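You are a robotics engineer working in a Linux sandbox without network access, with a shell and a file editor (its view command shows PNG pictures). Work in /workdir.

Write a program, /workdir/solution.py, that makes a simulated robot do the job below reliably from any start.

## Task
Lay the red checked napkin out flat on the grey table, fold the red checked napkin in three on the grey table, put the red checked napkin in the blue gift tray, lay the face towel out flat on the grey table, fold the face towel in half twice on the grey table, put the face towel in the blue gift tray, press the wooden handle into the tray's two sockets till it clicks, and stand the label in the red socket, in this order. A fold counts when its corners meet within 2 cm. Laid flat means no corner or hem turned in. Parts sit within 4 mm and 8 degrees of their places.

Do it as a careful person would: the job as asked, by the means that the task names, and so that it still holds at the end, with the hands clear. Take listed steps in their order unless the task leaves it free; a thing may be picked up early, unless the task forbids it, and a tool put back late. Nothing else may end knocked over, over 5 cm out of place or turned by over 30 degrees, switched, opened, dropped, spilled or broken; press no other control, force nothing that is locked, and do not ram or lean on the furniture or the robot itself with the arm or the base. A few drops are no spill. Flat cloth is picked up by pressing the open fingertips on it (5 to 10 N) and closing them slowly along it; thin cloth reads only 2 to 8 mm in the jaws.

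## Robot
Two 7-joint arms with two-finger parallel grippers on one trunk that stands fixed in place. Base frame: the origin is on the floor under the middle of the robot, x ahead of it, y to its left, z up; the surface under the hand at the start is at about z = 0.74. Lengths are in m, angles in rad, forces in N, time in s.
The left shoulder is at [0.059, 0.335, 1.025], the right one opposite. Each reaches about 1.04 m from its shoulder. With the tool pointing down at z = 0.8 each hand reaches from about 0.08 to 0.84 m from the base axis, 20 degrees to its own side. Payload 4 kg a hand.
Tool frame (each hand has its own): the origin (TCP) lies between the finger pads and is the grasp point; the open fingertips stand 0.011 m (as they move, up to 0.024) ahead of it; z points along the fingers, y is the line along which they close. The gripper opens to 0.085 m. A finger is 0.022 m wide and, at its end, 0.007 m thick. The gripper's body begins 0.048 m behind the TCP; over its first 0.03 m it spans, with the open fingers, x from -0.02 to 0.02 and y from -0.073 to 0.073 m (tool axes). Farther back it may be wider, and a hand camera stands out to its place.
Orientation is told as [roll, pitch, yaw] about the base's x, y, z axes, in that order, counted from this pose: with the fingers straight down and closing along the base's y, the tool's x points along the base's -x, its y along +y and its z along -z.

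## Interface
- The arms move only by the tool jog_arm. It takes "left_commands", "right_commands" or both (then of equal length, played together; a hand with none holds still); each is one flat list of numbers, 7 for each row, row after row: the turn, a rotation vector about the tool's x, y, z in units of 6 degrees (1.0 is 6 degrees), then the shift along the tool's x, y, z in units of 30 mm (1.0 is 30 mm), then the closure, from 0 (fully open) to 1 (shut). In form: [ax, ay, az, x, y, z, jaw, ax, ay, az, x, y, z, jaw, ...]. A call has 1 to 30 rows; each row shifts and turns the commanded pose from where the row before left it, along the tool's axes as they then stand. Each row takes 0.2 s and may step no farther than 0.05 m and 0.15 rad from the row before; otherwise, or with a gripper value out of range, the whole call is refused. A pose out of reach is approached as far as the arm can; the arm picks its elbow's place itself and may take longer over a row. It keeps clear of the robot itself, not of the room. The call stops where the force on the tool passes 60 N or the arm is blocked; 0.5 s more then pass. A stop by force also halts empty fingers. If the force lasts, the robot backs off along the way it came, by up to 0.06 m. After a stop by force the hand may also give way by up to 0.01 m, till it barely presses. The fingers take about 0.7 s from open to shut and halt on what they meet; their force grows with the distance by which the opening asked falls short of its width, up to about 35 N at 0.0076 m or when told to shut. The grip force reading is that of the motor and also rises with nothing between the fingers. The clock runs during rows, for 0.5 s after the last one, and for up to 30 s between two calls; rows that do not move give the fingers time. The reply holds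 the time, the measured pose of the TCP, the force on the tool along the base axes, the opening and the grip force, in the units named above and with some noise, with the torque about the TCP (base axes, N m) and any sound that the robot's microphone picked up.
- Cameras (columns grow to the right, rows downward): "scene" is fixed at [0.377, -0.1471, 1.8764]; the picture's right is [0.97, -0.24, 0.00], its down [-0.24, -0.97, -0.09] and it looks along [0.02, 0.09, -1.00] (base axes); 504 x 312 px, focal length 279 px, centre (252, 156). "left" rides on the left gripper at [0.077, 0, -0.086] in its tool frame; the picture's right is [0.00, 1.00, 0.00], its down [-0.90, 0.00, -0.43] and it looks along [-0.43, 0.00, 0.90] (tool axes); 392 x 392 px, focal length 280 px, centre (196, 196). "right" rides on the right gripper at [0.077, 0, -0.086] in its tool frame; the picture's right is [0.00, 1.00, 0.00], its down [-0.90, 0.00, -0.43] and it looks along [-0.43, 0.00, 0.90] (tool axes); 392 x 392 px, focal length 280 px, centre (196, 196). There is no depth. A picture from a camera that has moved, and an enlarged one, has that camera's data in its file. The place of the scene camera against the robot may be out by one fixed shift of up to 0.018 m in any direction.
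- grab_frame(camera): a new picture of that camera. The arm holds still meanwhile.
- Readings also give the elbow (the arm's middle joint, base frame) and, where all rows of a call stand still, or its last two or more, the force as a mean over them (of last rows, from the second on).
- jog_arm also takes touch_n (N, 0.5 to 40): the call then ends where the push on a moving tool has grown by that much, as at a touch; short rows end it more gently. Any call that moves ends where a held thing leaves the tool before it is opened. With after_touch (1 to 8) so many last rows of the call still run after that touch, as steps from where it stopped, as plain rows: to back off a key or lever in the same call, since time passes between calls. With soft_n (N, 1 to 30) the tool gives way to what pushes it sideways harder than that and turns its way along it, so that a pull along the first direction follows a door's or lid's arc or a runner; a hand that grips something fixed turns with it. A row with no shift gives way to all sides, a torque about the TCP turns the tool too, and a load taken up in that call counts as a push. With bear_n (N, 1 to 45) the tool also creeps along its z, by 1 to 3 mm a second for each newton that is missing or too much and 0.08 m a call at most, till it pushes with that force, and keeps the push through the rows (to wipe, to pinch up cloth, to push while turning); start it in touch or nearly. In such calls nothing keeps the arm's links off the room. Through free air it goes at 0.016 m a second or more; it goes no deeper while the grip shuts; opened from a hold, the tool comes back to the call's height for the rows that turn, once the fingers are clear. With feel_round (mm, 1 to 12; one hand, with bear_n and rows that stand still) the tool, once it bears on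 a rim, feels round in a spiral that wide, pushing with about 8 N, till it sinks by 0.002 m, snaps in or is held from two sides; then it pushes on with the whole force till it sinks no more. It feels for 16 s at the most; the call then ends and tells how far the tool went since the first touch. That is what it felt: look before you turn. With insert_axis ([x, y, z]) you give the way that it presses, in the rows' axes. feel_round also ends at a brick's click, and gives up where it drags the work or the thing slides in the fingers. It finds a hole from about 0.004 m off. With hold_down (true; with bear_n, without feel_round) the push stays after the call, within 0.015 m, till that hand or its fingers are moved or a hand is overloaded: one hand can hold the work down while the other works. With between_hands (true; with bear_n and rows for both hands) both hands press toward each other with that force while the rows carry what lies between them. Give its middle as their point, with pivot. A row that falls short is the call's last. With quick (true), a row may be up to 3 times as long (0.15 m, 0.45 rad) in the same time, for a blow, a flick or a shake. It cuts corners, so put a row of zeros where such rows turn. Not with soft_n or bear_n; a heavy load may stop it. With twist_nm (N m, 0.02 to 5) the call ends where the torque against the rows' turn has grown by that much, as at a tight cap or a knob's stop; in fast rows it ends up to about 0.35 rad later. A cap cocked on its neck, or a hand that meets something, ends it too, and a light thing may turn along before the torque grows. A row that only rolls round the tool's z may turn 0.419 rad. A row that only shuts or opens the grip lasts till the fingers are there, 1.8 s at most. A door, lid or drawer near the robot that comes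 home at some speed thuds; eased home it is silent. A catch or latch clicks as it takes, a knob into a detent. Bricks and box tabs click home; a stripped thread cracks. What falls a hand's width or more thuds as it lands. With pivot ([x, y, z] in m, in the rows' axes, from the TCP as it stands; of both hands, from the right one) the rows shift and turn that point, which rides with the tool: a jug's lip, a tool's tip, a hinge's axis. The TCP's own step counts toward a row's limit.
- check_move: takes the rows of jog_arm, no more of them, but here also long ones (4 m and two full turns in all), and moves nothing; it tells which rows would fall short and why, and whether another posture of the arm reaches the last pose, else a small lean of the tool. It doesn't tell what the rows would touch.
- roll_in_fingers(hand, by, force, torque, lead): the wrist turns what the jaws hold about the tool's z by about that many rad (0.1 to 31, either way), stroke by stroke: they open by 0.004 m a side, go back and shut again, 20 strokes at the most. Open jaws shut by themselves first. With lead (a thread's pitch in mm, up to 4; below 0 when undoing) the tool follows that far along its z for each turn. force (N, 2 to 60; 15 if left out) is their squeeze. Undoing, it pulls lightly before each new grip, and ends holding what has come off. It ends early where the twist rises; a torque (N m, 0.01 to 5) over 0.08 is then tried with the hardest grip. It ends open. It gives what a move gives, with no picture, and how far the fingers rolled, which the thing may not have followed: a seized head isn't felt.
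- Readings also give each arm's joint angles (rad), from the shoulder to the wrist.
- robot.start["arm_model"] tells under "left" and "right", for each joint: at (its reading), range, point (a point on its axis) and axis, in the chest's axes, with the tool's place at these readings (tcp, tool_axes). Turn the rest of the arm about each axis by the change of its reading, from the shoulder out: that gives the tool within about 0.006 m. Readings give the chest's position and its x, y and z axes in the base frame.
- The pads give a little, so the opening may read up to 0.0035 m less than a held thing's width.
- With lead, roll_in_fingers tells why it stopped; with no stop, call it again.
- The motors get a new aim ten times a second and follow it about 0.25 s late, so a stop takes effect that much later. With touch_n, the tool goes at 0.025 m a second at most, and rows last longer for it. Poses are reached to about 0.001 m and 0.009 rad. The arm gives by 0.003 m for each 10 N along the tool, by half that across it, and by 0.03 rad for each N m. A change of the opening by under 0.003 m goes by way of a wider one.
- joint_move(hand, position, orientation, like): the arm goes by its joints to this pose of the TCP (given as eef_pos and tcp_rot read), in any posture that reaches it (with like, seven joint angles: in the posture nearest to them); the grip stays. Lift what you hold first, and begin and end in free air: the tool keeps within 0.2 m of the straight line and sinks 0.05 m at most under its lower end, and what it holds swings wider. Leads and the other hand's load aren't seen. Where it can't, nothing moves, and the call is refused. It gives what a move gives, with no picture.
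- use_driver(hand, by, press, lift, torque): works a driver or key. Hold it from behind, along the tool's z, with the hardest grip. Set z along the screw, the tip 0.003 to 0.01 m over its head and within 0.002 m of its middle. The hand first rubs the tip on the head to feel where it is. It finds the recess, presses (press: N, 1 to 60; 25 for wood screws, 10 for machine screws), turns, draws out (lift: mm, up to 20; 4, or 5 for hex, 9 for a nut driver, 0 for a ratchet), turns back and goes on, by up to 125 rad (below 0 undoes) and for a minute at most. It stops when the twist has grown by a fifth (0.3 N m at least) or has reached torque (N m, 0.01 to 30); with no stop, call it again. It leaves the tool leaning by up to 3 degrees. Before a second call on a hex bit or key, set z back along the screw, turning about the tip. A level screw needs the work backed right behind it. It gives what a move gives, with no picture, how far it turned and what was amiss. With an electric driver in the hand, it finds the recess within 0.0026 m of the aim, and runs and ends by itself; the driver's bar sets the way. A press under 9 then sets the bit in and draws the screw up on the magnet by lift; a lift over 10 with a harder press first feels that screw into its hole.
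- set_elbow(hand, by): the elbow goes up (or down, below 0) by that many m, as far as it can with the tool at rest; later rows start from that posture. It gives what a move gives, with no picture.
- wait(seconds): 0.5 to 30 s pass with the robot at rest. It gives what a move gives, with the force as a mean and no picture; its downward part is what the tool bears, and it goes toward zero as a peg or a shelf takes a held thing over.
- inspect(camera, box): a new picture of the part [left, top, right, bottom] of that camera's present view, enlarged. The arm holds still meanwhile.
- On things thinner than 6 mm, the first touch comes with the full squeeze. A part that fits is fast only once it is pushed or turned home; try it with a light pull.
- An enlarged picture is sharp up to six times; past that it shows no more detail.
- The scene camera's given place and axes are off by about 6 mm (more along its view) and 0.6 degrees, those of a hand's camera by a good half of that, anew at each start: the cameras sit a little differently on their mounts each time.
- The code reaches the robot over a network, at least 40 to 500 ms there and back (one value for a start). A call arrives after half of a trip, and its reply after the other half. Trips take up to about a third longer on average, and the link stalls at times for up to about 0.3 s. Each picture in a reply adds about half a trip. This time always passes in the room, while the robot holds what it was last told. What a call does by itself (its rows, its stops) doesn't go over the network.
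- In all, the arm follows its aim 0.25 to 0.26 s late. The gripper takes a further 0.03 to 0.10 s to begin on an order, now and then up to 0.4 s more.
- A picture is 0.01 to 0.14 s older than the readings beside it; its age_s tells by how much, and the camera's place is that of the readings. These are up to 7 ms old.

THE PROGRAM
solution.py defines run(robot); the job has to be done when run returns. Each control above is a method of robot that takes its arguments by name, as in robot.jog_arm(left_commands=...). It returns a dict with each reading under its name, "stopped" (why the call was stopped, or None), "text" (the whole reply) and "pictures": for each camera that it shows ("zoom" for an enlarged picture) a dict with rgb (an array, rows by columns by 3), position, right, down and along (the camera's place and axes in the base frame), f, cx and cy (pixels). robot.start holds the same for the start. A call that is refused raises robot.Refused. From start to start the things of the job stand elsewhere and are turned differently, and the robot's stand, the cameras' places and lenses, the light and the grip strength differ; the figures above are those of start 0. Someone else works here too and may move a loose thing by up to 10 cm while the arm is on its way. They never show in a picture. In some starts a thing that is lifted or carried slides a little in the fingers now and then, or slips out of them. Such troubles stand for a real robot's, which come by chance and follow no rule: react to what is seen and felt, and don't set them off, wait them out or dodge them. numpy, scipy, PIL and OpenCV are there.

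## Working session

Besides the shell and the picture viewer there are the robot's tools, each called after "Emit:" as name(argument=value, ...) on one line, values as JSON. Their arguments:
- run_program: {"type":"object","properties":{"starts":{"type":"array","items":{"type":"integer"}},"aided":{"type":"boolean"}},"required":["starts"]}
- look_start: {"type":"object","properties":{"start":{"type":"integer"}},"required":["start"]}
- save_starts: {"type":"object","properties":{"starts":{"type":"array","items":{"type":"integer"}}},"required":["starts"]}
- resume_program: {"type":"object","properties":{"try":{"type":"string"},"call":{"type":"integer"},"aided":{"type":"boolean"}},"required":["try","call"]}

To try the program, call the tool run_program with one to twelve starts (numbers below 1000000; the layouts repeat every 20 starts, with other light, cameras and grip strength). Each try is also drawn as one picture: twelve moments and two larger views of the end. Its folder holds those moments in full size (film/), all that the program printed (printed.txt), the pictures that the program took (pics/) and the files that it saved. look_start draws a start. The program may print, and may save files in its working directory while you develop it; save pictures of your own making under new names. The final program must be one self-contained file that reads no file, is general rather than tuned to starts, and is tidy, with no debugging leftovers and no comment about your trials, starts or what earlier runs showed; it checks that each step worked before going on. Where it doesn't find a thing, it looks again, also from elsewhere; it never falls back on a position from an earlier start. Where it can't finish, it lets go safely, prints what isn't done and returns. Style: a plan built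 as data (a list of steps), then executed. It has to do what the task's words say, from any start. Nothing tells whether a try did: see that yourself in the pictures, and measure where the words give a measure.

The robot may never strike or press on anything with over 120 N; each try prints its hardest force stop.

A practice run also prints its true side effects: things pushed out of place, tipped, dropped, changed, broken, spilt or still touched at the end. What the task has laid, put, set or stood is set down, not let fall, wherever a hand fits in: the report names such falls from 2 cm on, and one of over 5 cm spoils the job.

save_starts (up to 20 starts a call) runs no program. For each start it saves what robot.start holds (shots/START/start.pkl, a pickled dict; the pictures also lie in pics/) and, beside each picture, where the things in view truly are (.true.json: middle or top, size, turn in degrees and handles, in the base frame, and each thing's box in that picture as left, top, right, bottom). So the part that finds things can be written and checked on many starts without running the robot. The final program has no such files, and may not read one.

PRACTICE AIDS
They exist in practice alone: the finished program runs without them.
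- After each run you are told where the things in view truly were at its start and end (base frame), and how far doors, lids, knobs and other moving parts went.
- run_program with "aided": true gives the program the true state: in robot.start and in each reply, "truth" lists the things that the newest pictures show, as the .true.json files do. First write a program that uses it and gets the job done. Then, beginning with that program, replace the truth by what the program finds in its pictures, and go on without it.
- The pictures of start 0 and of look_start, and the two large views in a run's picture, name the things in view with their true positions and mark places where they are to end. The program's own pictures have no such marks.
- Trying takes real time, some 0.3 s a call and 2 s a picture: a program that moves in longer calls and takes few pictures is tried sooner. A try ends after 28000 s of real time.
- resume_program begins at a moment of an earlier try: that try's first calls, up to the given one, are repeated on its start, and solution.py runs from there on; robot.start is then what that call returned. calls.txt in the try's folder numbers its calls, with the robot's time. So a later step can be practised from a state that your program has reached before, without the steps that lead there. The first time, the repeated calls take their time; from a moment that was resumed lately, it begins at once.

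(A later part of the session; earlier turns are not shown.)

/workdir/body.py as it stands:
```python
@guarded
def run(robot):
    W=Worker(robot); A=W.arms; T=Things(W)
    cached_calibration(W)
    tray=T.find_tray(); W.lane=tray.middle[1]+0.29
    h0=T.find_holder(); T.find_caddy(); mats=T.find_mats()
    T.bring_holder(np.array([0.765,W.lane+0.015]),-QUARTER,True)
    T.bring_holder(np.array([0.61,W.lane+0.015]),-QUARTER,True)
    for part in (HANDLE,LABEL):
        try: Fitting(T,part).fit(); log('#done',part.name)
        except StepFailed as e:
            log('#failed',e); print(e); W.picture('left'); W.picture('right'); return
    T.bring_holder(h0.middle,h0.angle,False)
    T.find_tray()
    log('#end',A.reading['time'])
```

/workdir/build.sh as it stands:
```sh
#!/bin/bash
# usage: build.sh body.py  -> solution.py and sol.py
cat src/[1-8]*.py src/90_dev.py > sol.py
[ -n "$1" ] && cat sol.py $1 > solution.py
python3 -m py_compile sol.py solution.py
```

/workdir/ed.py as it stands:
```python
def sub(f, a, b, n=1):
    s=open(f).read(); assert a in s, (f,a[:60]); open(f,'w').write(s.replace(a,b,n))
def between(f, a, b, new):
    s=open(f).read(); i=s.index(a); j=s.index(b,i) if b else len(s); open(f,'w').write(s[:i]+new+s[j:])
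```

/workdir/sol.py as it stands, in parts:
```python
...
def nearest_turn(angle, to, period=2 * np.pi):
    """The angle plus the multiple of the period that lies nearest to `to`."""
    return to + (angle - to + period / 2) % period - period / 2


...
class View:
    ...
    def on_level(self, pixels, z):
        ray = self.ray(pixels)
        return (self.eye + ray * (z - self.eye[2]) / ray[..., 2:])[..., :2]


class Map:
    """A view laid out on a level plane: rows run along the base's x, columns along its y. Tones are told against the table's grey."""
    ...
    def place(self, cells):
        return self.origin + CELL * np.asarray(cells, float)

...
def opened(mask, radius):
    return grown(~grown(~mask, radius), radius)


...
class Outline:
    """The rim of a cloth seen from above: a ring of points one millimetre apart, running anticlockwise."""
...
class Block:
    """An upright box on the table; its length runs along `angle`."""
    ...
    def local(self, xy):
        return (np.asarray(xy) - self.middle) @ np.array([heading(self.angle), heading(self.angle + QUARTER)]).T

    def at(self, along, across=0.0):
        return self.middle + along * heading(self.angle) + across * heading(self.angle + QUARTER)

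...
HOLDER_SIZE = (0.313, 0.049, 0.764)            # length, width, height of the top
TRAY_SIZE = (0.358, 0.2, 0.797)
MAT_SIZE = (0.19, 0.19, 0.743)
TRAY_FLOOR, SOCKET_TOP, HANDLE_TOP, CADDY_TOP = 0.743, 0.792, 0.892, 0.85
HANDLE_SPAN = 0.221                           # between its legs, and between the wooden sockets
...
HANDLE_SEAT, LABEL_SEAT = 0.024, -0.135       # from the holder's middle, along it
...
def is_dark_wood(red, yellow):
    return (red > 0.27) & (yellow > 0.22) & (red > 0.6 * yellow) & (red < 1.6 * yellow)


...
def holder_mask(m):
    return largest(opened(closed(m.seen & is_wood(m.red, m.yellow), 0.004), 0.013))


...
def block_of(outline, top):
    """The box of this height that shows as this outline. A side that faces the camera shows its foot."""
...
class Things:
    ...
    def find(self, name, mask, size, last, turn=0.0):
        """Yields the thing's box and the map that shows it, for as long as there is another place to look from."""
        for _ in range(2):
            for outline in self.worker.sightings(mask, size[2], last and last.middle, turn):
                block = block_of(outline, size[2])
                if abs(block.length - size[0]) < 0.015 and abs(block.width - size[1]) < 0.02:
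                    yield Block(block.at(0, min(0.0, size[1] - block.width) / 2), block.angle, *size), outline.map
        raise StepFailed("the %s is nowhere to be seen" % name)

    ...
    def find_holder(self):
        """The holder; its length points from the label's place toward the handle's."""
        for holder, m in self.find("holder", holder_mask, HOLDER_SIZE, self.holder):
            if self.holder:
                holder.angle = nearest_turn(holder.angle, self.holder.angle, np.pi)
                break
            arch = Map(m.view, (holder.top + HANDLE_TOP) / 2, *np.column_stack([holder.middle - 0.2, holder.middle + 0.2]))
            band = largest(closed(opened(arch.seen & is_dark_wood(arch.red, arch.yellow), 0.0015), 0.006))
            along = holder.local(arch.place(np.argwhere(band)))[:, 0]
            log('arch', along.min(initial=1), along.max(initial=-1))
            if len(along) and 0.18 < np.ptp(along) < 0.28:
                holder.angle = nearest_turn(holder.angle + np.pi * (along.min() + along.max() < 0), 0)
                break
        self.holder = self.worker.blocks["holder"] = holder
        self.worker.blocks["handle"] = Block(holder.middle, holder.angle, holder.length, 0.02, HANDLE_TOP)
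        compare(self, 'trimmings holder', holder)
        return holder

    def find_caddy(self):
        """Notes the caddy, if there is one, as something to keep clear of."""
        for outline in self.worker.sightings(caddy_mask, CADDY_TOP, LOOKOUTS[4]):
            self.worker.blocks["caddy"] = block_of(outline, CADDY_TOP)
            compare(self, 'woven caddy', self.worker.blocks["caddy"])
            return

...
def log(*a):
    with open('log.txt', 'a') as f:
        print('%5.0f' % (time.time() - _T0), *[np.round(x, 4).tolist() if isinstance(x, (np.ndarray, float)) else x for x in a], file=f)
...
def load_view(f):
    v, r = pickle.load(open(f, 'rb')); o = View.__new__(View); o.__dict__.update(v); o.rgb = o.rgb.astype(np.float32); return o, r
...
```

```bash
cd /workdir; grep -a arch runs/026_start2/log.txt; cat > p1.py <<'E'
from ed import *
f='src/47_things.py'
sub(f,'abs(block.width - size[1]) < 0.02:','-0.016 < block.width - size[1] < 0.028:')
sub(f,'''            self.worker.blocks["caddy"] = block_of(outline, CADDY_TOP)
''','''            caddy = block_of(outline, CADDY_TOP)
            self.worker.blocks["caddy"] = Block(caddy.middle, caddy.angle, caddy.length + 0.025, caddy.width + 0.02, CADDY_TOP)
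''')
sub(f,'TRAY_SIZE = (0.358, 0.2, 0.797)','TRAY_SIZE = (0.356, 0.2, 0.797)')
between(f,'''            arch = Map(m.view''','''        self.holder = self.worker.blocks''','''            band = m.place(np.argwhere(opened(m.seen & is_dark_wood(m.red, m.yellow), 0.002)))
            along, across = holder.local(band).T
            feet = [(np.hypot(along - end * (HANDLE_SEAT - HANDLE_SPAN / 2), across) < 0.012).sum()
                    + (np.hypot(along - end * (HANDLE_SEAT + HANDLE_SPAN / 2), across) < 0.012).sum() for end in (1, -1)]
            label = [(np.hypot(along - end * LABEL_SEAT, across) < 0.012).sum() for end in (1, -1)]
            log('arch', feet, label)
            if abs(label[0] - label[1]) > 40:
                holder.angle = nearest_turn(holder.angle + np.pi * np.argmin(label), 0)
                break
''')
E
python3 p1.py; ./build.sh body.py; cat > t23.py <<'E'
from sol import *
import sol,glob,json
sol.log=lambda *a: None
for k in (0,2,5,7,9,11):
  for f in sorted(glob.glob(f'runs/026_start{k}/v*.pkl'))[:20]:
    v,r=load_view(f)
    if v.f<300: continue
    c0=v.on_level(np.array([196,196.]),0.76); size=HOLDER_SIZE
    m=Map(v,size[2],*np.column_stack([c0-0.25,c0+0.25])); c=holder_mask(m)
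    if c.sum()<4000: continue
    o=Outline(m,c); b=block_of(o,size[2]); h=Block(b.at(0,min(0,size[1]-b.width)/2),nearest_turn(b.angle,-1.57,np.pi),*size)
    along, across = h.local(m.place(np.argwhere(opened(m.seen & is_dark_wood(m.red, m.yellow), 0.002)))).T
    print(k,f[-7:-4],[int((np.hypot(along - end * LABEL_SEAT, across) < 0.012).sum()) for end in (1, -1)],end=';  ')
E
python3 t23.py
```

```text
   62 arch -0.0994 0.1389
0 005 [0, 225];  0 008 [0, 222];  0 014 [0, 220];  0 016 [0, 232];  0 018 [0, 240];  0 020 [0, 236];  2 006 [0, 234];  2 009 [0, 213];  2 012 [0, 222];  2 015 [0, 205];  5 006 [0, 255];  5 012 [0, 253];  5 014 [0, 28];  5 017 [0, 29];  5 019 [0, 248];  7 006 [0, 250];  7 012 [0, 252];  7 015 [0, 253];  7 017 [0, 232];  7 019 [0, 244];  9 005 [0, 253];  9 011 [0, 261];  9 013 [0, 254];  9 015 [0, 244];  9 017 [0, 255];  9 019 [0, 244];  11 009 [0, 220];  11 012 [0, 225];  11 018 [0, 216];  11 020 [0, 0];  
```

```bash
cd /workdir; cat > p1.py <<'E'
from ed import *
f='src/47_things.py'
between(f,'''            band = m.place(np.argwhere(opened(m.seen & is_dark''','''        self.holder = self.worker.blocks''','''            band = holder.local(m.place(np.argwhere(opened(m.seen & is_dark_wood(m.red, m.yellow), 0.002))))
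            legs = [(np.linalg.norm(band - [end * (HANDLE_SEAT + HANDLE_SPAN / 2), 0], axis=1) < 0.012).sum() for end in (1, -1)]
            if np.ptp(legs) > 40:
                holder.angle = nearest_turn(holder.angle + np.pi * np.argmax(legs), 0)
                break
''')
E
python3 p1.py; ./build.sh body.py
```

```text
(no output)
```

Emit:
run_program(starts=[0,2,5,7,9,10], aided=true)

```text
start 0: the program ran to its end; ended at 205 s after 108 calls; force stops 0; side effects: none; picture: runs/027_start0/film.png
truly, at the start (base frame, m): red checked napkin middle [0.412, 0.218, 0.767]; grey table top [0.605, -0.1, 0.74], turned -90.0 degrees; blue gift tray top [0.5, -0.415, 0.743], turned -90.0 degrees; face towel middle [0.636, 0.221, 0.76]; label middle [0.584, 0.062, 0.79], turned -76.0 degrees; tray handle middle [0.62, -0.093, 0.819], turned -76.0 degrees; woven table mat middle [0.394, 0.215, 0.741], turned -89.0 degrees; woven table mat middle [0.631, 0.247, 0.741], turned -86.0 degrees; trimmings holder middle [0.617, -0.069, 0.752], turned -76.0 degrees; gift tray middle [0.492, -0.415, 0.769], turned -90.0 degrees
truly, at the end (base frame, m): red checked napkin middle [0.412, 0.218, 0.767]; grey table top [0.605, -0.1, 0.74], turned -90.0 degrees; blue gift tray top [0.495, -0.426, 0.743], turned -90.0 degrees; face towel middle [0.636, 0.221, 0.76]; label middle [0.309, -0.427, 0.813], turned -89.0 degrees; tray handle middle [0.495, -0.426, 0.834], turned -90.0 degrees; gift tray middle [0.487, -0.426, 0.769], turned -90.0 degrees; woven table mat middle [0.394, 0.215, 0.741], turned -89.0 degrees; woven table mat middle [0.631, 0.247, 0.741], turned -86.0 degrees

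start 2: the program ran to its end; ended at 197 s after 110 calls; force stops 0; side effects: none; picture: runs/027_start2/film.png
truly, at the start (base frame, m): red checked napkin middle [0.416, 0.217, 0.766]; grey table top [0.605, -0.1, 0.74], turned -90.0 degrees; blue gift tray top [0.5, -0.415, 0.743], turned -90.0 degrees; face towel middle [0.637, 0.221, 0.759]; label middle [0.664, 0.01, 0.79], turned -66.0 degrees; tray handle middle [0.725, -0.136, 0.819], turned -66.0 degrees; gift tray middle [0.492, -0.415, 0.769], turned -90.0 degrees; woven table mat middle [0.387, 0.156, 0.741], turned -88.0 degrees; trimmings holder middle [0.719, -0.113, 0.752], turned -66.0 degrees; woven table mat middle [0.649, 0.163, 0.741], turned -98.0 degrees
truly, at the end (base frame, m): red checked napkin middle [0.416, 0.217, 0.766]; grey table top [0.605, -0.1, 0.74], turned -90.0 degrees; blue gift tray top [0.5, -0.418, 0.743], turned -90.0 degrees; face towel middle [0.637, 0.221, 0.759]; label middle [0.315, -0.418, 0.813], turned -89.0 degrees; tray handle middle [0.5, -0.418, 0.834], turned -90.0 degrees; gift tray middle [0.492, -0.418, 0.769], turned -90.0 degrees; woven table mat middle [0.387, 0.156, 0.741], turned -88.0 degrees

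start 5: the program ran to its end; ended at 234 s after 112 calls; force stops 0; side effects: none; picture: runs/027_start5/film.png
truly, at the start (base frame, m): red checked napkin middle [0.413, 0.225, 0.768]; grey table top [0.605, -0.1, 0.74], turned -90.0 degrees; blue gift tray top [0.5, -0.415, 0.743], turned -90.0 degrees; face towel middle [0.636, 0.222, 0.76]; label middle [0.663, 0.043, 0.79], turned -114.0 degrees; tray handle middle [0.597, -0.102, 0.819], turned -114.0 degrees; trimmings holder middle [0.609, -0.081, 0.752], turned -114.0 degrees; gift tray middle [0.492, -0.415, 0.769], turned -90.0 degrees; woven table mat middle [0.383, 0.155, 0.741], turned -89.0 degrees; woven table mat middle [0.595, 0.257, 0.741], turned -91.0 degrees
truly, at the end (base frame, m): red checked napkin middle [0.413, 0.225, 0.768]; grey table top [0.605, -0.1, 0.74], turned -90.0 degrees; blue gift tray top [0.499, -0.416, 0.743], turned -90.0 degrees; face towel middle [0.636, 0.222, 0.76]; label middle [0.313, -0.417, 0.813], turned -89.0 degrees; tray handle middle [0.499, -0.416, 0.834], turned -90.0 degrees; gift tray middle [0.491, -0.416, 0.769], turned -90.0 degrees; woven table mat middle [0.595, 0.257, 0.741], turned -91.0 degrees; woven table mat middle [0.383, 0.155, 0.741], turned -89.0 degrees

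start 7: the program ran to its end; ended at 242 s after 112 calls; force stops 0; side effects: none; picture: runs/027_start7/film.png
truly, at the start (base frame, m): red checked napkin middle [0.401, 0.225, 0.764]; grey table top [0.605, -0.1, 0.74], turned -90.0 degrees; blue gift tray top [0.5, -0.415, 0.743], turned -90.0 degrees; face towel middle [0.636, 0.224, 0.762]; label middle [0.648, 0.065, 0.79], turned -92.0 degrees; tray handle middle [0.638, -0.094, 0.819], turned -92.0 degrees; trimmings holder middle [0.642, -0.07, 0.752], turned -92.0 degrees; woven table mat middle [0.387, 0.127, 0.741], turned -90.0 degrees; gift tray middle [0.492, -0.415, 0.769], turned -90.0 degrees; woven table mat middle [0.651, 0.221, 0.741], turned -98.0 degrees
truly, at the end (base frame, m): red checked napkin middle [0.401, 0.225, 0.764]; grey table top [0.605, -0.1, 0.74], turned -90.0 degrees; face towel middle [0.636, 0.224, 0.762]; label middle [0.315, -0.412, 0.813], turned -89.0 degrees; tray handle middle [0.501, -0.416, 0.834], turned -91.0 degrees; gift tray middle [0.493, -0.416, 0.769], turned -91.0 degrees; woven table mat middle [0.387, 0.127, 0.741], turned -90.0 degrees; woven table mat middle [0.651, 0.221, 0.741], turned -98.0 degrees

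start 9: the program ran to its end; ended at 251 s after 98 calls; force stops 0; side effects: gift handle is still touched; picture: runs/027_start9/film.png
truly, at the start (base frame, m): red checked napkin middle [0.409, 0.225, 0.765]; grey table top [0.605, -0.1, 0.74], turned -90.0 degrees; blue gift tray top [0.5, -0.415, 0.743], turned -90.0 degrees; face towel middle [0.636, 0.224, 0.762]; label middle [0.52, 0.059, 0.79], turned -75.0 degrees; tray handle middle [0.559, -0.095, 0.819], turned -75.0 degrees; woven table mat middle [0.403, 0.247, 0.741], turned -97.0 degrees; woven table mat middle [0.633, 0.237, 0.741], turned -92.0 degrees; trimmings holder middle [0.556, -0.071, 0.752], turned -75.0 degrees; gift tray middle [0.492, -0.415, 0.769], turned -90.0 degrees; woven caddy middle [0.84, 0.39, 0.795], turned -86.0 degrees
truly, at the end (base frame, m): red checked napkin middle [0.409, 0.225, 0.765]; grey table top [0.605, -0.1, 0.74], turned -90.0 degrees; blue gift tray top [0.491, -0.418, 0.78], turned -89.0 degrees; face towel middle [0.636, 0.224, 0.762]; label middle [0.612, 0.029, 0.79], turned -67.0 degrees; tray handle middle [0.494, -0.418, 0.871], turned -89.0 degrees; gift tray middle [0.484, -0.418, 0.806], turned -89.0 degrees; woven table mat middle [0.633, 0.237, 0.741], turned -92.0 degrees; trimmings holder middle [0.61, -0.111, 0.752], turned -90.0 degrees; woven table mat middle [0.403, 0.247, 0.741], turned -97.0 degrees; woven caddy middle [0.84, 0.39, 0.795], turned -86.0 degrees
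the wooden handle does not go home

start 10: the program ran to its end; ended at 203 s after 109 calls; force stops 0; side effects: none; picture: runs/027_start10/film.png
truly, at the start (base frame, m): red checked napkin middle [0.405, 0.227, 0.764]; grey table top [0.605, -0.1, 0.74], turned -90.0 degrees; blue gift tray top [0.5, -0.415, 0.743], turned -90.0 degrees; face towel middle [0.636, 0.223, 0.759]; label middle [0.565, 0.017, 0.79], turned -86.0 degrees; tray handle middle [0.572, -0.142, 0.819], turned -86.0 degrees; woven table mat middle [0.389, 0.226, 0.741], turned -94.0 degrees; trimmings holder middle [0.573, -0.117, 0.752], turned -86.0 degrees; woven table mat middle [0.643, 0.23, 0.741], turned -81.0 degrees; gift tray middle [0.492, -0.415, 0.769], turned -90.0 degrees
truly, at the end (base frame, m): red checked napkin middle [0.405, 0.227, 0.764]; grey table top [0.605, -0.1, 0.74], turned -90.0 degrees; blue gift tray top [0.504, -0.419, 0.743], turned -89.0 degrees; face towel middle [0.636, 0.223, 0.759]; label middle [0.318, -0.422, 0.813], turned -88.0 degrees; tray handle middle [0.504, -0.419, 0.834], turned -89.0 degrees; gift tray middle [0.496, -0.419, 0.769], turned -89.0 degrees; woven table mat middle [0.389, 0.226, 0.741], turned -94.0 degrees; woven table mat middle [0.643, 0.23, 0.741], turned -81.0 degrees
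```

```bash
cd /workdir && ls && wc -l src/*.py body.py && cat runs/027_start9/log.txt | tail -60
```

```text
__pycache__
body.py
body_unfold.py
build.sh
calib.pkl
dv.py
ed.py
grid.py
lib0.py
lv.py
mock.py
mont.py
old
p1.py
pics
q0.txt
queue.txt
runs
seq.py
shots
sol.py
solution.py
src
start0
stat1.py
stat2.py
stat3.py
stat4.py
summ.py
t1.py
t10.py
t11.py
t12.py
t13.py
t14.py
t15.py
t16.py
t17.py
t2.py
t20.py
t21.py
t22.py
t23.py
t3.py
t4.py
t5.py
t6.py
t7.py
t8.py
t9.py
tmp
  219 src/10_core.py
   90 src/20_view.py
   68 src/25_calibrate.py
  180 src/30_outline.py
   41 src/40_room.py
  152 src/45_worker.py
  201 src/47_things.py
  186 src/50_cloth.py
  255 src/52_spread.py
  137 src/54_fold.py
  157 src/60_fitting.py
  105 src/90_dev.py
   15 body.py
 1806 total
    0 cached 9
    9 block [0.4999, -0.4157] 179.954 0.3536 0.1935
    9 cmp gift tray [0.4999, -0.4157] -0.0 err [0.4, -0.7] -0.0 0.356 0.2
   15 block [0.5564, -0.0702] -74.7836 0.3117 0.0493
   15 cmp trimmings holder [0.5562, -0.0702] -74.8 err [0.2, 0.8] 0.2 0.313 0.049
   23 block [0.8388, 0.3939] -85.9732 0.2013 0.0996
   23 cmp woven caddy [0.8388, 0.3939] no truth
   27 cmp woven table mat [0.4035, 0.2493] -7.0 err [0.5, 2.3] 0.0 0.19 0.19
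   27 cmp woven table mat [0.6322, 0.2397] -1.0 err [-0.8, 2.7] 1.0 0.19 0.19
   33 block [0.5642, -0.0718] -74.7371 0.3143 0.0634
   33 cmp trimmings holder [0.5572, -0.0737] -74.7 err [1.2, -2.7] 0.3 0.313 0.049
   45 gripped left t 33.3 p [0.535, 0.01, 0.795, 0.267, -0.778, 0.004] err [0.2, 0.2, -0.3, 0.6, 2.0, 4.0] F [0.3, 0.2, 0.9] open 0.0147 q [0.6, 1.0, -0.5, 1.8, 1.6, 1.1, 0.7]  
   45 gripped right t 33.3 p [0.593, -0.203, 0.795, 0.276, -0.782, -0.014] err [0.3, 0.4, 0.2, 9.6, -2.0, -14.0] F [-0.5, 0.8, 0.4] open 0.0147 q [-0.4, 1.0, -0.9, 2.2, 2.6, 0.9, 1.0]  
   54 slid left t 38.2 p [0.766, -0.024, 0.795, 0.0, -0.783, 0.007] err [0.6, -0.3, -0.2, 0.0, -3.0, 7.0] F [0.8, 2.2, 1.3] open 0.0144 q [0.4, 1.2, -0.5, 1.2, 1.7, 0.8, 1.4]  
   54 slid right t 38.2 p [0.765, -0.245, 0.796, 0.012, -0.78, -0.021] err [-0.1, -0.2, 1.1, 12.0, 0.0, -21.0] F [0.5, -0.7, 0.9] open 0.0147 q [-0.2, 1.0, -0.7, 1.7, 2.2, 0.6, 1.2]  
   65 block [0.7645, -0.1107] -90.4854 0.3115 0.0488
   65 cmp trimmings holder [0.7645, -0.1107] -90.5 err [0.5, 0.3] -0.5 0.313 0.049
   68 block [0.7646, -0.1106] -90.5531 0.3116 0.049
   68 cmp trimmings holder [0.7646, -0.1106] -90.6 err [0.6, 0.4] -0.6 0.313 0.049
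   77 gripped left t 56.9 p [0.766, -0.024, 0.795, -0.012, -0.78, 0.007] err [0.4, 0.3, -0.1, -2.3, 0.0, 7.0] F [0.3, 0.2, 0.1] open 0.0143 q [0.4, 1.2, -0.5, 1.2, 1.7, 0.8, 1.4]  
   77 gripped right t 56.9 p [0.762, -0.245, 0.795, -0.005, -0.784, -0.008] err [-1.1, 0.1, 0.3, 4.7, -4.0, -8.0] F [-0.6, 1.4, -0.2] open 0.0142 q [-0.2, 1.0, -0.6, 1.7, 2.2, 0.6, 1.1]  
   83 slid left t 60.5 p [0.609, -0.024, 0.795, 0.0, -0.779, 0.002] err [-0.7, -0.3, 0.2, 0.0, 1.0, 2.0] F [0.1, 1.3, 2.5] open 0.0143 q [0.5, 1.0, -0.6, 1.7, 1.8, 0.9, 0.9]  
   83 slid right t 60.5 p [0.61, -0.246, 0.797, 0.011, -0.782, -0.014] err [-0.4, -0.3, 1.6, 11.0, -2.0, -14.0] F [0.5, -2.6, -1.3] open 0.0142 q [-0.2, 0.9, -0.7, 2.2, 2.4, 0.9, 0.8]  
   93 block [0.6099, -0.1109] -89.446 0.3108 0.0494
   93 cmp trimmings holder [0.6097, -0.1109] -89.4 err [0.7, 0.1] -0.4 0.313 0.049
   99 block [0.5001, -0.4153] 179.9354 0.3539 0.1947
   99 cmp gift tray [0.5001, -0.4153] -0.1 err [0.6, -0.3] -0.1 0.356 0.2
  104 socket 443 116 [0.5004, -0.5258] [0.5007, -0.5256] [0.4999, -0.5258]
  107 socket 456 106 [0.5004, -0.3047] [0.5006, -0.3052] [0.5002, -0.3048]
  112 block [0.6101, -0.1112] -89.4699 0.3104 0.0493
  112 cmp trimmings holder [0.6099, -0.1112] -89.5 err [0.9, -0.2] -0.5 0.313 0.049
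  121 gripped right t 90.8 p [0.609, -0.135, 0.887, -1.562, 0.004, 0.0] err [-1.3, -0.2, 1.2, -0.5, 4.0, 0.0] F [0.2, 0.7, -0.5] open 0.0068 q [0.0, 0.9, -0.7, 1.2, 0.5, 1.2, 0.9]  
  124 lifted right t 92.7 p [0.61, -0.136, 0.923, -1.562, 0.004, 0.0] err [0.0, -0.3, 1.9, -0.5, 4.0, 0.0] F [0.2, -0.4, -1.3] open 0.0068 q [0.0, 0.8, -0.7, 1.1, 0.5, 1.3, 0.9]  
  142 gauge [[-109.3998, -1.0801, 143.79], [111.4398, -1.2296, 147.3962]] [[0.0125, 0.001, -0.9999], [0.0095, 0.0023, -1.0]]
  151 hover right t 110.5 p [0.501, -0.419, 0.944, -1.572, 0.016, 0.007] err [-1.1, -0.9, 1.9, -1.8, -3.0, -3.8] F [0.0, -0.4, -0.4] open 0.0068 q [-0.7, 0.5, -0.8, 1.6, 0.4, 1.1, 1.4]  
  151 miss [0.172, 0.0227, 6.0373]
  153 depth -0.0001 [0.4, 0.3, 0.2] False
  166 STOP stopped in row 2 (right hand): it sank and bears again, or is held fro [] {'right': [0.506, -0.418, 0.926, -1.576, 0.068, 0.0]}
  166 depth 0.0106 [0.0046, 0.008] [-0.3, 0.6, 1.9] False
  193 depth 0.0121 [0.0058, 0.0079] [-0.3, 1.1, 7.3] False
  220 gauge [[-110.5479, 2.0484, 118.1419], [111.9352, 3.1183, 121.3435]] [[0.0055, -0.0224, -0.9997], [0.0024, -0.0258, -0.9997]]
  231 hover right t 157.4 p [0.501, -0.418, 0.919, -1.567, 0.014, -0.026] err [-1.3, -1.1, -2.2, -1.0, 3.5, -11.6] F [0.4, -0.3, -1.1] open 0.0068 q [-0.7, 0.6, -0.8, 1.6, 0.4, 1.1, 1.4]  
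  231 miss [-0.1358, 0.0415, 6.952]
  235 depth 0.0094 [0.0, 0.2, 0.4] False
  266 depth 0.0096 [-0.0005, 0.0005] [1.6, -0.5, 5.6] False
  291 depth 0.0099 [-0.0015, 0.0004] [1.3, -2.0, 6.6] False
  313 gauge [[-109.9483, 5.7574, 110.2409], [112.2178, 7.3497, 114.3957]] [[0.0067, -0.0599, -0.9982], [-0.0159, -0.0906, -0.9958]]
  325 hover right t 213.2 p [0.5, -0.419, 0.91, -1.558, 0.024, -0.057] err [-1.5, -0.5, -2.0, -17.1, -10.3, -3.7] F [0.3, 0.0, -0.4] open 0.0069 q [-0.7, 0.6, -0.7, 1.6, 0.4, 1.1, 1.4]  
  325 miss [0.0988, 0.2091, 5.9504]
  327 depth -0.0008 [-0.6, -0.4, 0.4] False
  353 depth 0.0028 [0.0021, 0.0003] [-0.8, -3.0, 6.7] False
  374 depth 0.0027 [0.0004, 0.0002] [2.0, 0.2, 5.5] False
  377 #failed the wooden handle does not go home
```

```bash
cd /workdir && cat src/10_core.py src/45_worker.py
```

```text
import copy
import itertools
from collections import namedtuple

import cv2
import numpy as np
from scipy import ndimage, optimize
from scipy.spatial.transform import Rotation

HANDS = ("left", "right")
SIDE = {"left": 1.0, "right": -1.0}
FULL_OPENING = 0.0853
QUARTER = np.pi / 2
GIVE = np.array([0.00015, 0.00015, 0.0003])   # m the arm yields for each newton


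class StepFailed(Exception):
    """A step of the plan could not be brought to its end."""


# ------------------------------------------------------------------ geometry

def unit(v):
    v = np.asarray(v, float)
    return v / max(np.linalg.norm(v), 1e-12)


def heading(angle):
    return np.array([np.cos(angle), np.sin(angle)])


def bearing(v):
    return float(np.arctan2(v[1], v[0]))


def left_of(v):
    return np.array([-v[1], v[0]])


def nearest_turn(angle, to, period=2 * np.pi):
    """The angle plus the multiple of the period that lies nearest to `to`."""
    return to + (angle - to + period / 2) % period - period / 2


def pose(xy, z, yaw=0.0, pitch=0.0, roll=0.0):
    """A tool pose: position, then yaw (not wrapped, it tells the wrist's winding), pitch and roll."""
    return np.array([xy[0], xy[1], z, yaw, pitch, roll], float)


def axes_of(p):
    (cy, cp, cr), (sy, sp, sr) = np.cos(p[3:]), np.sin(p[3:])
    return np.array([[-cy * cp, cy * sp * sr - sy * cr, -cy * sp * cr - sy * sr],
                     [-sy * cp, sy * sp * sr + cy * cr, -sy * sp * cr + cy * sr],
                     [sp, cp * sr, -cp * cr]])


def pose_of(axes, position, yaw):
    """The pose with these tool axes whose yaw lies nearest to the given one."""
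    turn, pitch, roll = Rotation.from_matrix(axes * [-1, 1, -1]).as_euler("ZYX")
    return np.r_[position, nearest_turn(turn, yaw), pitch, roll]


def shifted(p, dx=0.0, dy=0.0, dz=0.0):
    return p + np.array([dx, dy, dz, 0, 0, 0])


def tip_reach(opening):
    """How far the fingertips stand ahead of the TCP at this opening."""
    return 0.024 - 0.013 * (opening / FULL_OPENING) ** 2.3


# -------------------------------------------------------------------- motion

def sampled(points, marks, times):
    return np.column_stack([np.interp(times, marks, column) for column in points.T])


def rows_for(track):
    """The rows of jog_arm that lead along these poses, each of which has the opening as a seventh number."""
    rows = []
    for before, p in zip(track, track[1:]):
        axes = axes_of(before[:6])
        turn = Rotation.from_matrix(axes.T @ axes_of(p[:6])).as_rotvec() / np.radians(6)
        rows.append([*turn, *(axes.T @ (p[:3] - before[:3]) / 0.03), np.clip(1 - p[6] / FULL_OPENING, 0, 1)])
    return np.array(rows)


def row_sizes(track):
    """Each step of the track, as a share of the longest row allowed."""
    rows = rows_for(track)
    return np.maximum(np.linalg.norm(rows[:, :3], axis=1) / 1.4, np.linalg.norm(rows[:, 3:6], axis=1) / 1.6)


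class Reach:
    """What one arm can reach, judged by where its wrist would be."""

    def __init__(self, start, hand):
        model = start["arm_model"][hand]
        points = np.array(model["point"] + [model["tcp"]]) @ np.array(start["chest axes"]) + start["chest position"]
        self.side = SIDE[hand]
        self.shoulder = points[1]
        self.upper, self.fore, self.hand = np.linalg.norm(np.diff(points[[1, 3, 5, 7]], axis=0), axis=1)

    def to_wrist(self, p):
        return p[:3] - self.hand * axes_of(p)[:, 2] - self.shoulder

    def shortfall(self, p):
        """Above zero where the elbow or the wrist would come too near the end of its range."""
        line = self.to_wrist(p)
        span = np.linalg.norm(line)
        dip = np.arccos(np.clip((span ** 2 + self.fore ** 2 - self.upper ** 2) / (2 * span * self.fore), -1, 1))
        slope = np.arcsin(line[2] / span) - dip
        forearm = np.r_[np.cos(slope) * unit(line[:2]), np.sin(slope)]
        bend = np.arccos(np.clip(forearm @ axes_of(p)[:, 2], -1, 1))
        return max(span - (self.upper + self.fore - 0.02), 0.29 - span, 0.3 * (bend - 1.9))

    def can_wind(self, p):
        return 0.1 < self.side * (p[3] - bearing(self.to_wrist(p))) < 5.7

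    def leaned(self, p):
        """The pose, with the tool leaned as far as it takes to bring it within reach."""
        p = p.copy()
        for _ in range(12):
            short = self.shortfall(p)
            if short <= 1e-4:
                break
            slope = np.array([self.shortfall(p + 1e-3 * np.eye(6)[k]) - short for k in (4, 5)]) / 1e-3
            p[4:] -= unit(slope) * min(0.1, short / max(np.linalg.norm(slope), 1e-6))
        return p


class Arms:
    """Both arms, moved through way points given in the base frame."""

    def __init__(self, robot):
        self.robot = robot
        self.reading = robot.start
        self.aim = {h: np.zeros(6) for h in HANDS}
        self.aim = {h: self.measured(h) for h in HANDS}
        self.gap = {h: FULL_OPENING for h in HANDS}
        self.reach = {h: Reach(robot.start, h) for h in HANDS}

    def measured(self, hand):
        roll, pitch, yaw = self.reading[hand + "_tcp_rot"]
        return np.r_[self.reading[hand + "_eef_pos"], nearest_turn(yaw, self.aim[hand][3]), pitch, roll]

    def opening(self, hand):
        return self.reading[hand + "_opening"]

    def force(self, hand):
        return np.array(self.reading[hand + "_ft_force"])

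    def note(self, reply):
        if "left_eef_pos" in reply:
            self.reading = reply
        return reply

    def play(self, tracks, gaps=None, **options):
        """Runs one row for each pose of the tracks; gaps holds each hand's opening, or one for each row."""
        count = len(next(iter(tracks.values())))
        tracks = {h: np.column_stack([[self.aim[h], *track], np.r_[self.gap[h], np.broadcast_to((gaps or {}).get(h, self.gap[h]), count)]])
                  for h, track in tracks.items()}
        sizes = np.max([row_sizes(track) for track in tracks.values()], axis=0)
        marks = np.concatenate([k + np.linspace(0, 1, int(size) + 2)[1:] for k, size in enumerate(sizes)])
        tracks = {h: sampled(track, np.arange(count + 1), np.r_[0, marks]) for h, track in tracks.items()}
        rows, count = {h: rows_for(track) for h, track in tracks.items()}, len(marks)
        for first in range(0, count, 30):
            last = min(first + 30, count)
            reply = self.note(self.robot.jog_arm(**{h + "_commands": rows[h][first:last].ravel().tolist() for h in rows}, **options))
            for hand, track in tracks.items():
                self.aim[hand], self.gap[hand] = track[last, :6], track[last, 6]
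            if reply["stopped"] or "bear_n" in options or "out of reach" in reply["text"]:
                for hand in tracks:
                    self.aim[hand] = shifted(self.measured(hand), *(-GIVE * self.force(hand)))
            if reply["stopped"] or "out of reach" in reply["text"]:
                if 'as much as was asked' not in str(reply["stopped"]): log('STOP', str(reply["stopped"])[:70], [l[:260] for l in reply["text"].split("\n") if "out of reach" in l], {h: np.round(self.aim[h], 3).tolist() for h in tracks})
                break
        return reply

    def move(self, paths, gaps=None, speed=0.22, spin=0.7, **options):
        """Moves the hands together through their way points, leaning them where reach asks for it."""
        def durations(points):
            legs = [np.maximum(np.linalg.norm(np.diff(p[:, :3], axis=0), axis=1) / speed,
                               np.linalg.norm(np.diff(p[:, 3:], axis=0), axis=1) / spin) for p in points.values()]
            return np.r_[0, np.cumsum(np.maximum(np.max(legs, axis=0), 1e-6))]

        points = {h: np.vstack([self.aim[h], np.atleast_2d(p)]) for h, p in paths.items()}
        marks = durations(points)
        points = {h: sampled(p, marks, np.union1d(marks, np.arange(0, marks[-1], 0.04 / speed))) for h, p in points.items()}
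        points = {h: np.array([p[0]] + [self.reach[h].leaned(q) for q in p[1:]]) for h, p in points.items()}
        marks = durations(points)
        weights = np.ones(int(np.ceil(marks[-1] / 0.2 + 0.35)))
        if len(weights) > 2:
            weights = np.r_[weights[1:], 0.65, 0.25]
        times = np.cumsum(weights) / weights.sum() * marks[-1]
        return self.play({h: sampled(p, marks, times) for h, p in points.items()}, gaps, **options)

    def arrived(self, hand, p):
        return np.linalg.norm(self.aim[hand][:3] - p[:3]) < 0.005 and abs(self.aim[hand][3] - p[3]) < 0.06

    def is_contorted(self, hand):
        joints = self.reading[hand + "_joint angles"]
        return joints[1] < -0.35 or abs(joints[2]) > 1.6 or abs(joints[4]) > 1.9

    def straighten(self, hand, p):
        """Brings the arm to this pose by its joints, in the posture that it had at the start."""
        try:
            self.note(self.robot.joint_move(hand=hand, position=p[:3].tolist(), orientation=p[:2:-1].tolist(),
                                            like=self.robot.start[hand + "_joint angles"]))
        except self.robot.Refused as e:
            log('REFUSED', str(e)[:300])
            return
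        self.aim[hand] = p
        self.aim[hand] = self.measured(hand)
        state(self, 'straightened', [hand])

    def hold(self, gaps, rows=1, **options):
        """Rows that stand still and only work the fingers."""
        return self.play({h: [self.aim[h]] * rows for h in gaps}, gaps, **options)


# ------------------------------------------------------------ hands and eyes

CARRY_Z = 0.96
LOOKOUTS = [(x, y) for x in (0.5, 0.74) for y in (-0.12, 0.22, -0.45)]      # together they cover the table
CAMERA_AXES = np.array([[0, 1, 0], [-0.903, 0, -0.43], [-0.43, 0, 0.903]]).T


def fingertips_at(xy, z, yaw, pitch=0.0, roll=0.0, opening=0.0):
    """The tool pose that puts the middle between the fingertips over this point, and their lowest edge at z."""
    p = pose(xy, z, yaw, pitch, roll)
    axes = axes_of(p)
    p[:3] -= axes[:, 2] * tip_reach(opening)
    p[2] += 0.006 * abs(axes[2, 0]) + (opening / 2 + 0.005) * abs(axes[2, 1])
    return p


def tips_of(p, opening=0.0):
    return p[:3] + axes_of(p)[:, 2] * tip_reach(opening)


def camera_over(xy, z, yaw=0.0, pitch=0.0, roll=0.0):
    """The tool pose at this height whose camera has this spot of the table in the clear middle of its picture."""
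    p = pose(xy, z, yaw, pitch, roll)
    eye, ray = axes_of(p) @ [0.077, 0, -0.086], axes_of(p) @ [-0.24, 0, 0.97]
    return shifted(p, *-(eye + ray * (TABLE_Z - z - eye[2]) / ray[2])[:2])


def camera_at(eye, target, yaw):
    """The tool pose with this yaw that puts the camera here and the target in the clear middle of its picture."""
    way = unit(np.asarray(target) - eye)
    ahead, aside = way[:2] @ heading(yaw), way[:2] @ heading(yaw + QUARTER)
    roll = np.arcsin(aside / 0.97)
    p = pose(eye, eye[2], yaw, np.arctan2(0.24, 0.97 * np.cos(roll)) - np.arctan2(ahead, -way[2]), roll)
    return shifted(p, *-(axes_of(p) @ [0.077, 0, -0.086]))


def other(hand):
    return HANDS[1 - HANDS.index(hand)]


class Worker:
    """The robot with its calibrated cameras, and what it knows of the things that stand on the table."""

    def __init__(self, robot):
        self.arms = Arms(robot)
        self.robot = robot
        self.mount = {h: np.zeros(6) for h in HANDS}
        self.blocks = {}
        self.lane = None                      # y of the middle of the free stretch of table

    def picture(self, hand, box=None):
        arms = self.arms
        if box is None:
            picture = arms.note(self.robot.grab_frame(camera=hand))["pictures"][hand]
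        else:
            picture = arms.note(self.robot.inspect(camera=hand, box=[int(v) for v in box]))["pictures"]["zoom"]
        view = View(picture).remounted(self.mount[hand])
        view.blank_fingers(arms.measured(hand), arms.opening(hand))
        keep_view(view, arms.reading)
        return view

    def close_up(self, hand, points, border=0.012):
        """An enlarged picture of these points, from where the hand stands."""
        tool = self.arms.measured(hand)
        local = ((np.atleast_2d(points) - tool[:3]) @ axes_of(tool) - [0.077, 0, -0.086]) @ CAMERA_AXES
        pixels = 196 + 280 * local[:, :2] / local[:, 2:]
        half = np.clip(np.ptp(pixels, axis=0).max() / 2 + 280 * border / local[:, 2].min() + 8, 33, 196)
        middle = np.clip((pixels.min(0) + pixels.max(0)) / 2, half, 392 - half)
        return self.picture(hand, [*(middle - half), *(middle + half)])

    def reaching(self, hand, xy, z, yaw, pitch=0.0):
        """The pose that puts the fingertips here, leaned no more than reach asks for."""
        p = fingertips_at(xy, z, yaw, pitch)
        for _ in range(3):
            p = fingertips_at(xy, z, *self.arms.reach[hand].leaned(p)[3:])
        return p

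    def over(self, hand, xy, z, turn=0.0):
        """The pose at this height that looks at this spot, leaned as reach asks for it."""
        p = camera_over(xy, z, SIDE[hand] * turn)
        for _ in range(3):
            p = camera_over(xy, z, *self.arms.reach[hand].leaned(p)[3:])
        return p

    def parked(self, hand):
        return pose((0.42, 0.40), 1.08, 0.8, 0.1) if hand == "left" else pose((0.42, -0.45), 1.08, -0.8, 0.1)

    def go(self, paths, gaps=None):
        """Moves these hands through their way points, one after the other if need be, while an idle hand makes room."""
        arms, paths = self.arms, {h: np.atleast_2d(p) for h, p in paths.items()}
        count = len(next(iter(paths.values())))
        arms.move({h: paths.get(h, [self.parked(h)] * count) for h in HANDS}, gaps)
        for step in range(count):
            for hand in HANDS[::-1]:
                if hand in paths and not arms.arrived(hand, paths[hand][-1]):
                    arms.move({hand: paths[hand][step]}, gaps)
        return all(arms.arrived(h, p[-1]) for h, p in paths.items())

    def relax(self):
        """With empty hands in free air, takes an arm out of a twisted posture."""
        for hand in HANDS:
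            if self.arms.is_contorted(hand):
                self.arms.move({h: shifted(p, dz=max(0.0, 1.03 - p[2])) for h, p in self.arms.aim.items()})
                self.arms.straighten(hand, self.parked(hand))

    def sighted(self, mask, level, place, turn):
        """The outline of what this mask picks out near this place, seen whole and enlarged from above, or None."""
        def outline_in(view, low, high):
            m = Map(view, level, (max(low[0], TABLE_X[0] - 0.06), min(high[0], TABLE_X[1] + 0.03)), (low[1], high[1]))
            found = mask(m)
            return Outline(m, found) if found.sum() * CELL ** 2 > 0.004 else None

        for z in (1.1, 1.16, 1.2):
            place = np.clip(place, (0.34, -0.6), (0.84, 0.42))
            hand = "left" if place[1] > 0.04 else "right"
            self.go({hand: self.over(hand, place, z, turn)}, {h: FULL_OPENING for h in HANDS})
            view = self.picture(hand)
            outline = outline_in(view, place - 0.36, place + 0.36)
            if outline is None:
                return None
            if outline.whole and np.linalg.norm(outline.middle - place) < 0.16:
                pixels = view.project(np.c_[outline.ring, np.full(len(outline.ring), level)])
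                low, high = pixels.min(0) - 22, pixels.max(0) + 22
                half = min((high - low).max() / 2, 196)
                middle = np.clip((low + high) / 2, half, 392 - half)
                view = self.picture(hand, [*(middle - half), *(middle + half)])
                sharper = outline_in(view, outline.ring.min(0) - 0.045, outline.ring.max(0) + 0.045)
                return sharper if sharper and sharper.whole else outline
            place = outline.middle
        return None

    def sightings(self, mask, level, place=None, turn=0.0):
        """Yields such outlines, first from over the place where the thing was left, then from all over the table."""
        self.relax()
        for lookout in [place] * (place is not None) + LOOKOUTS:
            outline = self.sighted(mask, level, lookout, turn)
            if outline is not None:
                yield outline

    def calibrate(self, hand):
        side, views = SIDE[hand], []
        middle = np.array([0.46, 0.13 + 0.06 * side])
        for dx, dy, z, yaw, pitch in ((0, -0.12, 1.05, 0.1, 0), (0, 0.1, 1.03, 0.1, 0), (0, 0, 0.96, 0.1, -0.3), (0.1, 0, 1.0, 1.57, 0.5),
                                      (-0.08, 0, 1.0, 1.57, 0.5), (0, 0, 0.96, 3.14, 0.6), (0, 0.1, 1.03, 3.14, 0), (0, -0.12, 1.05, 3.14, 0)):
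            self.go({hand: camera_over(middle + [dx, dy], z, yaw * side, pitch)})
            self.robot.wait(seconds=0.5)
            views.append(self.picture(hand))
        error = mount_error(views)
        if error is not None:
            self.mount[hand] += error
```

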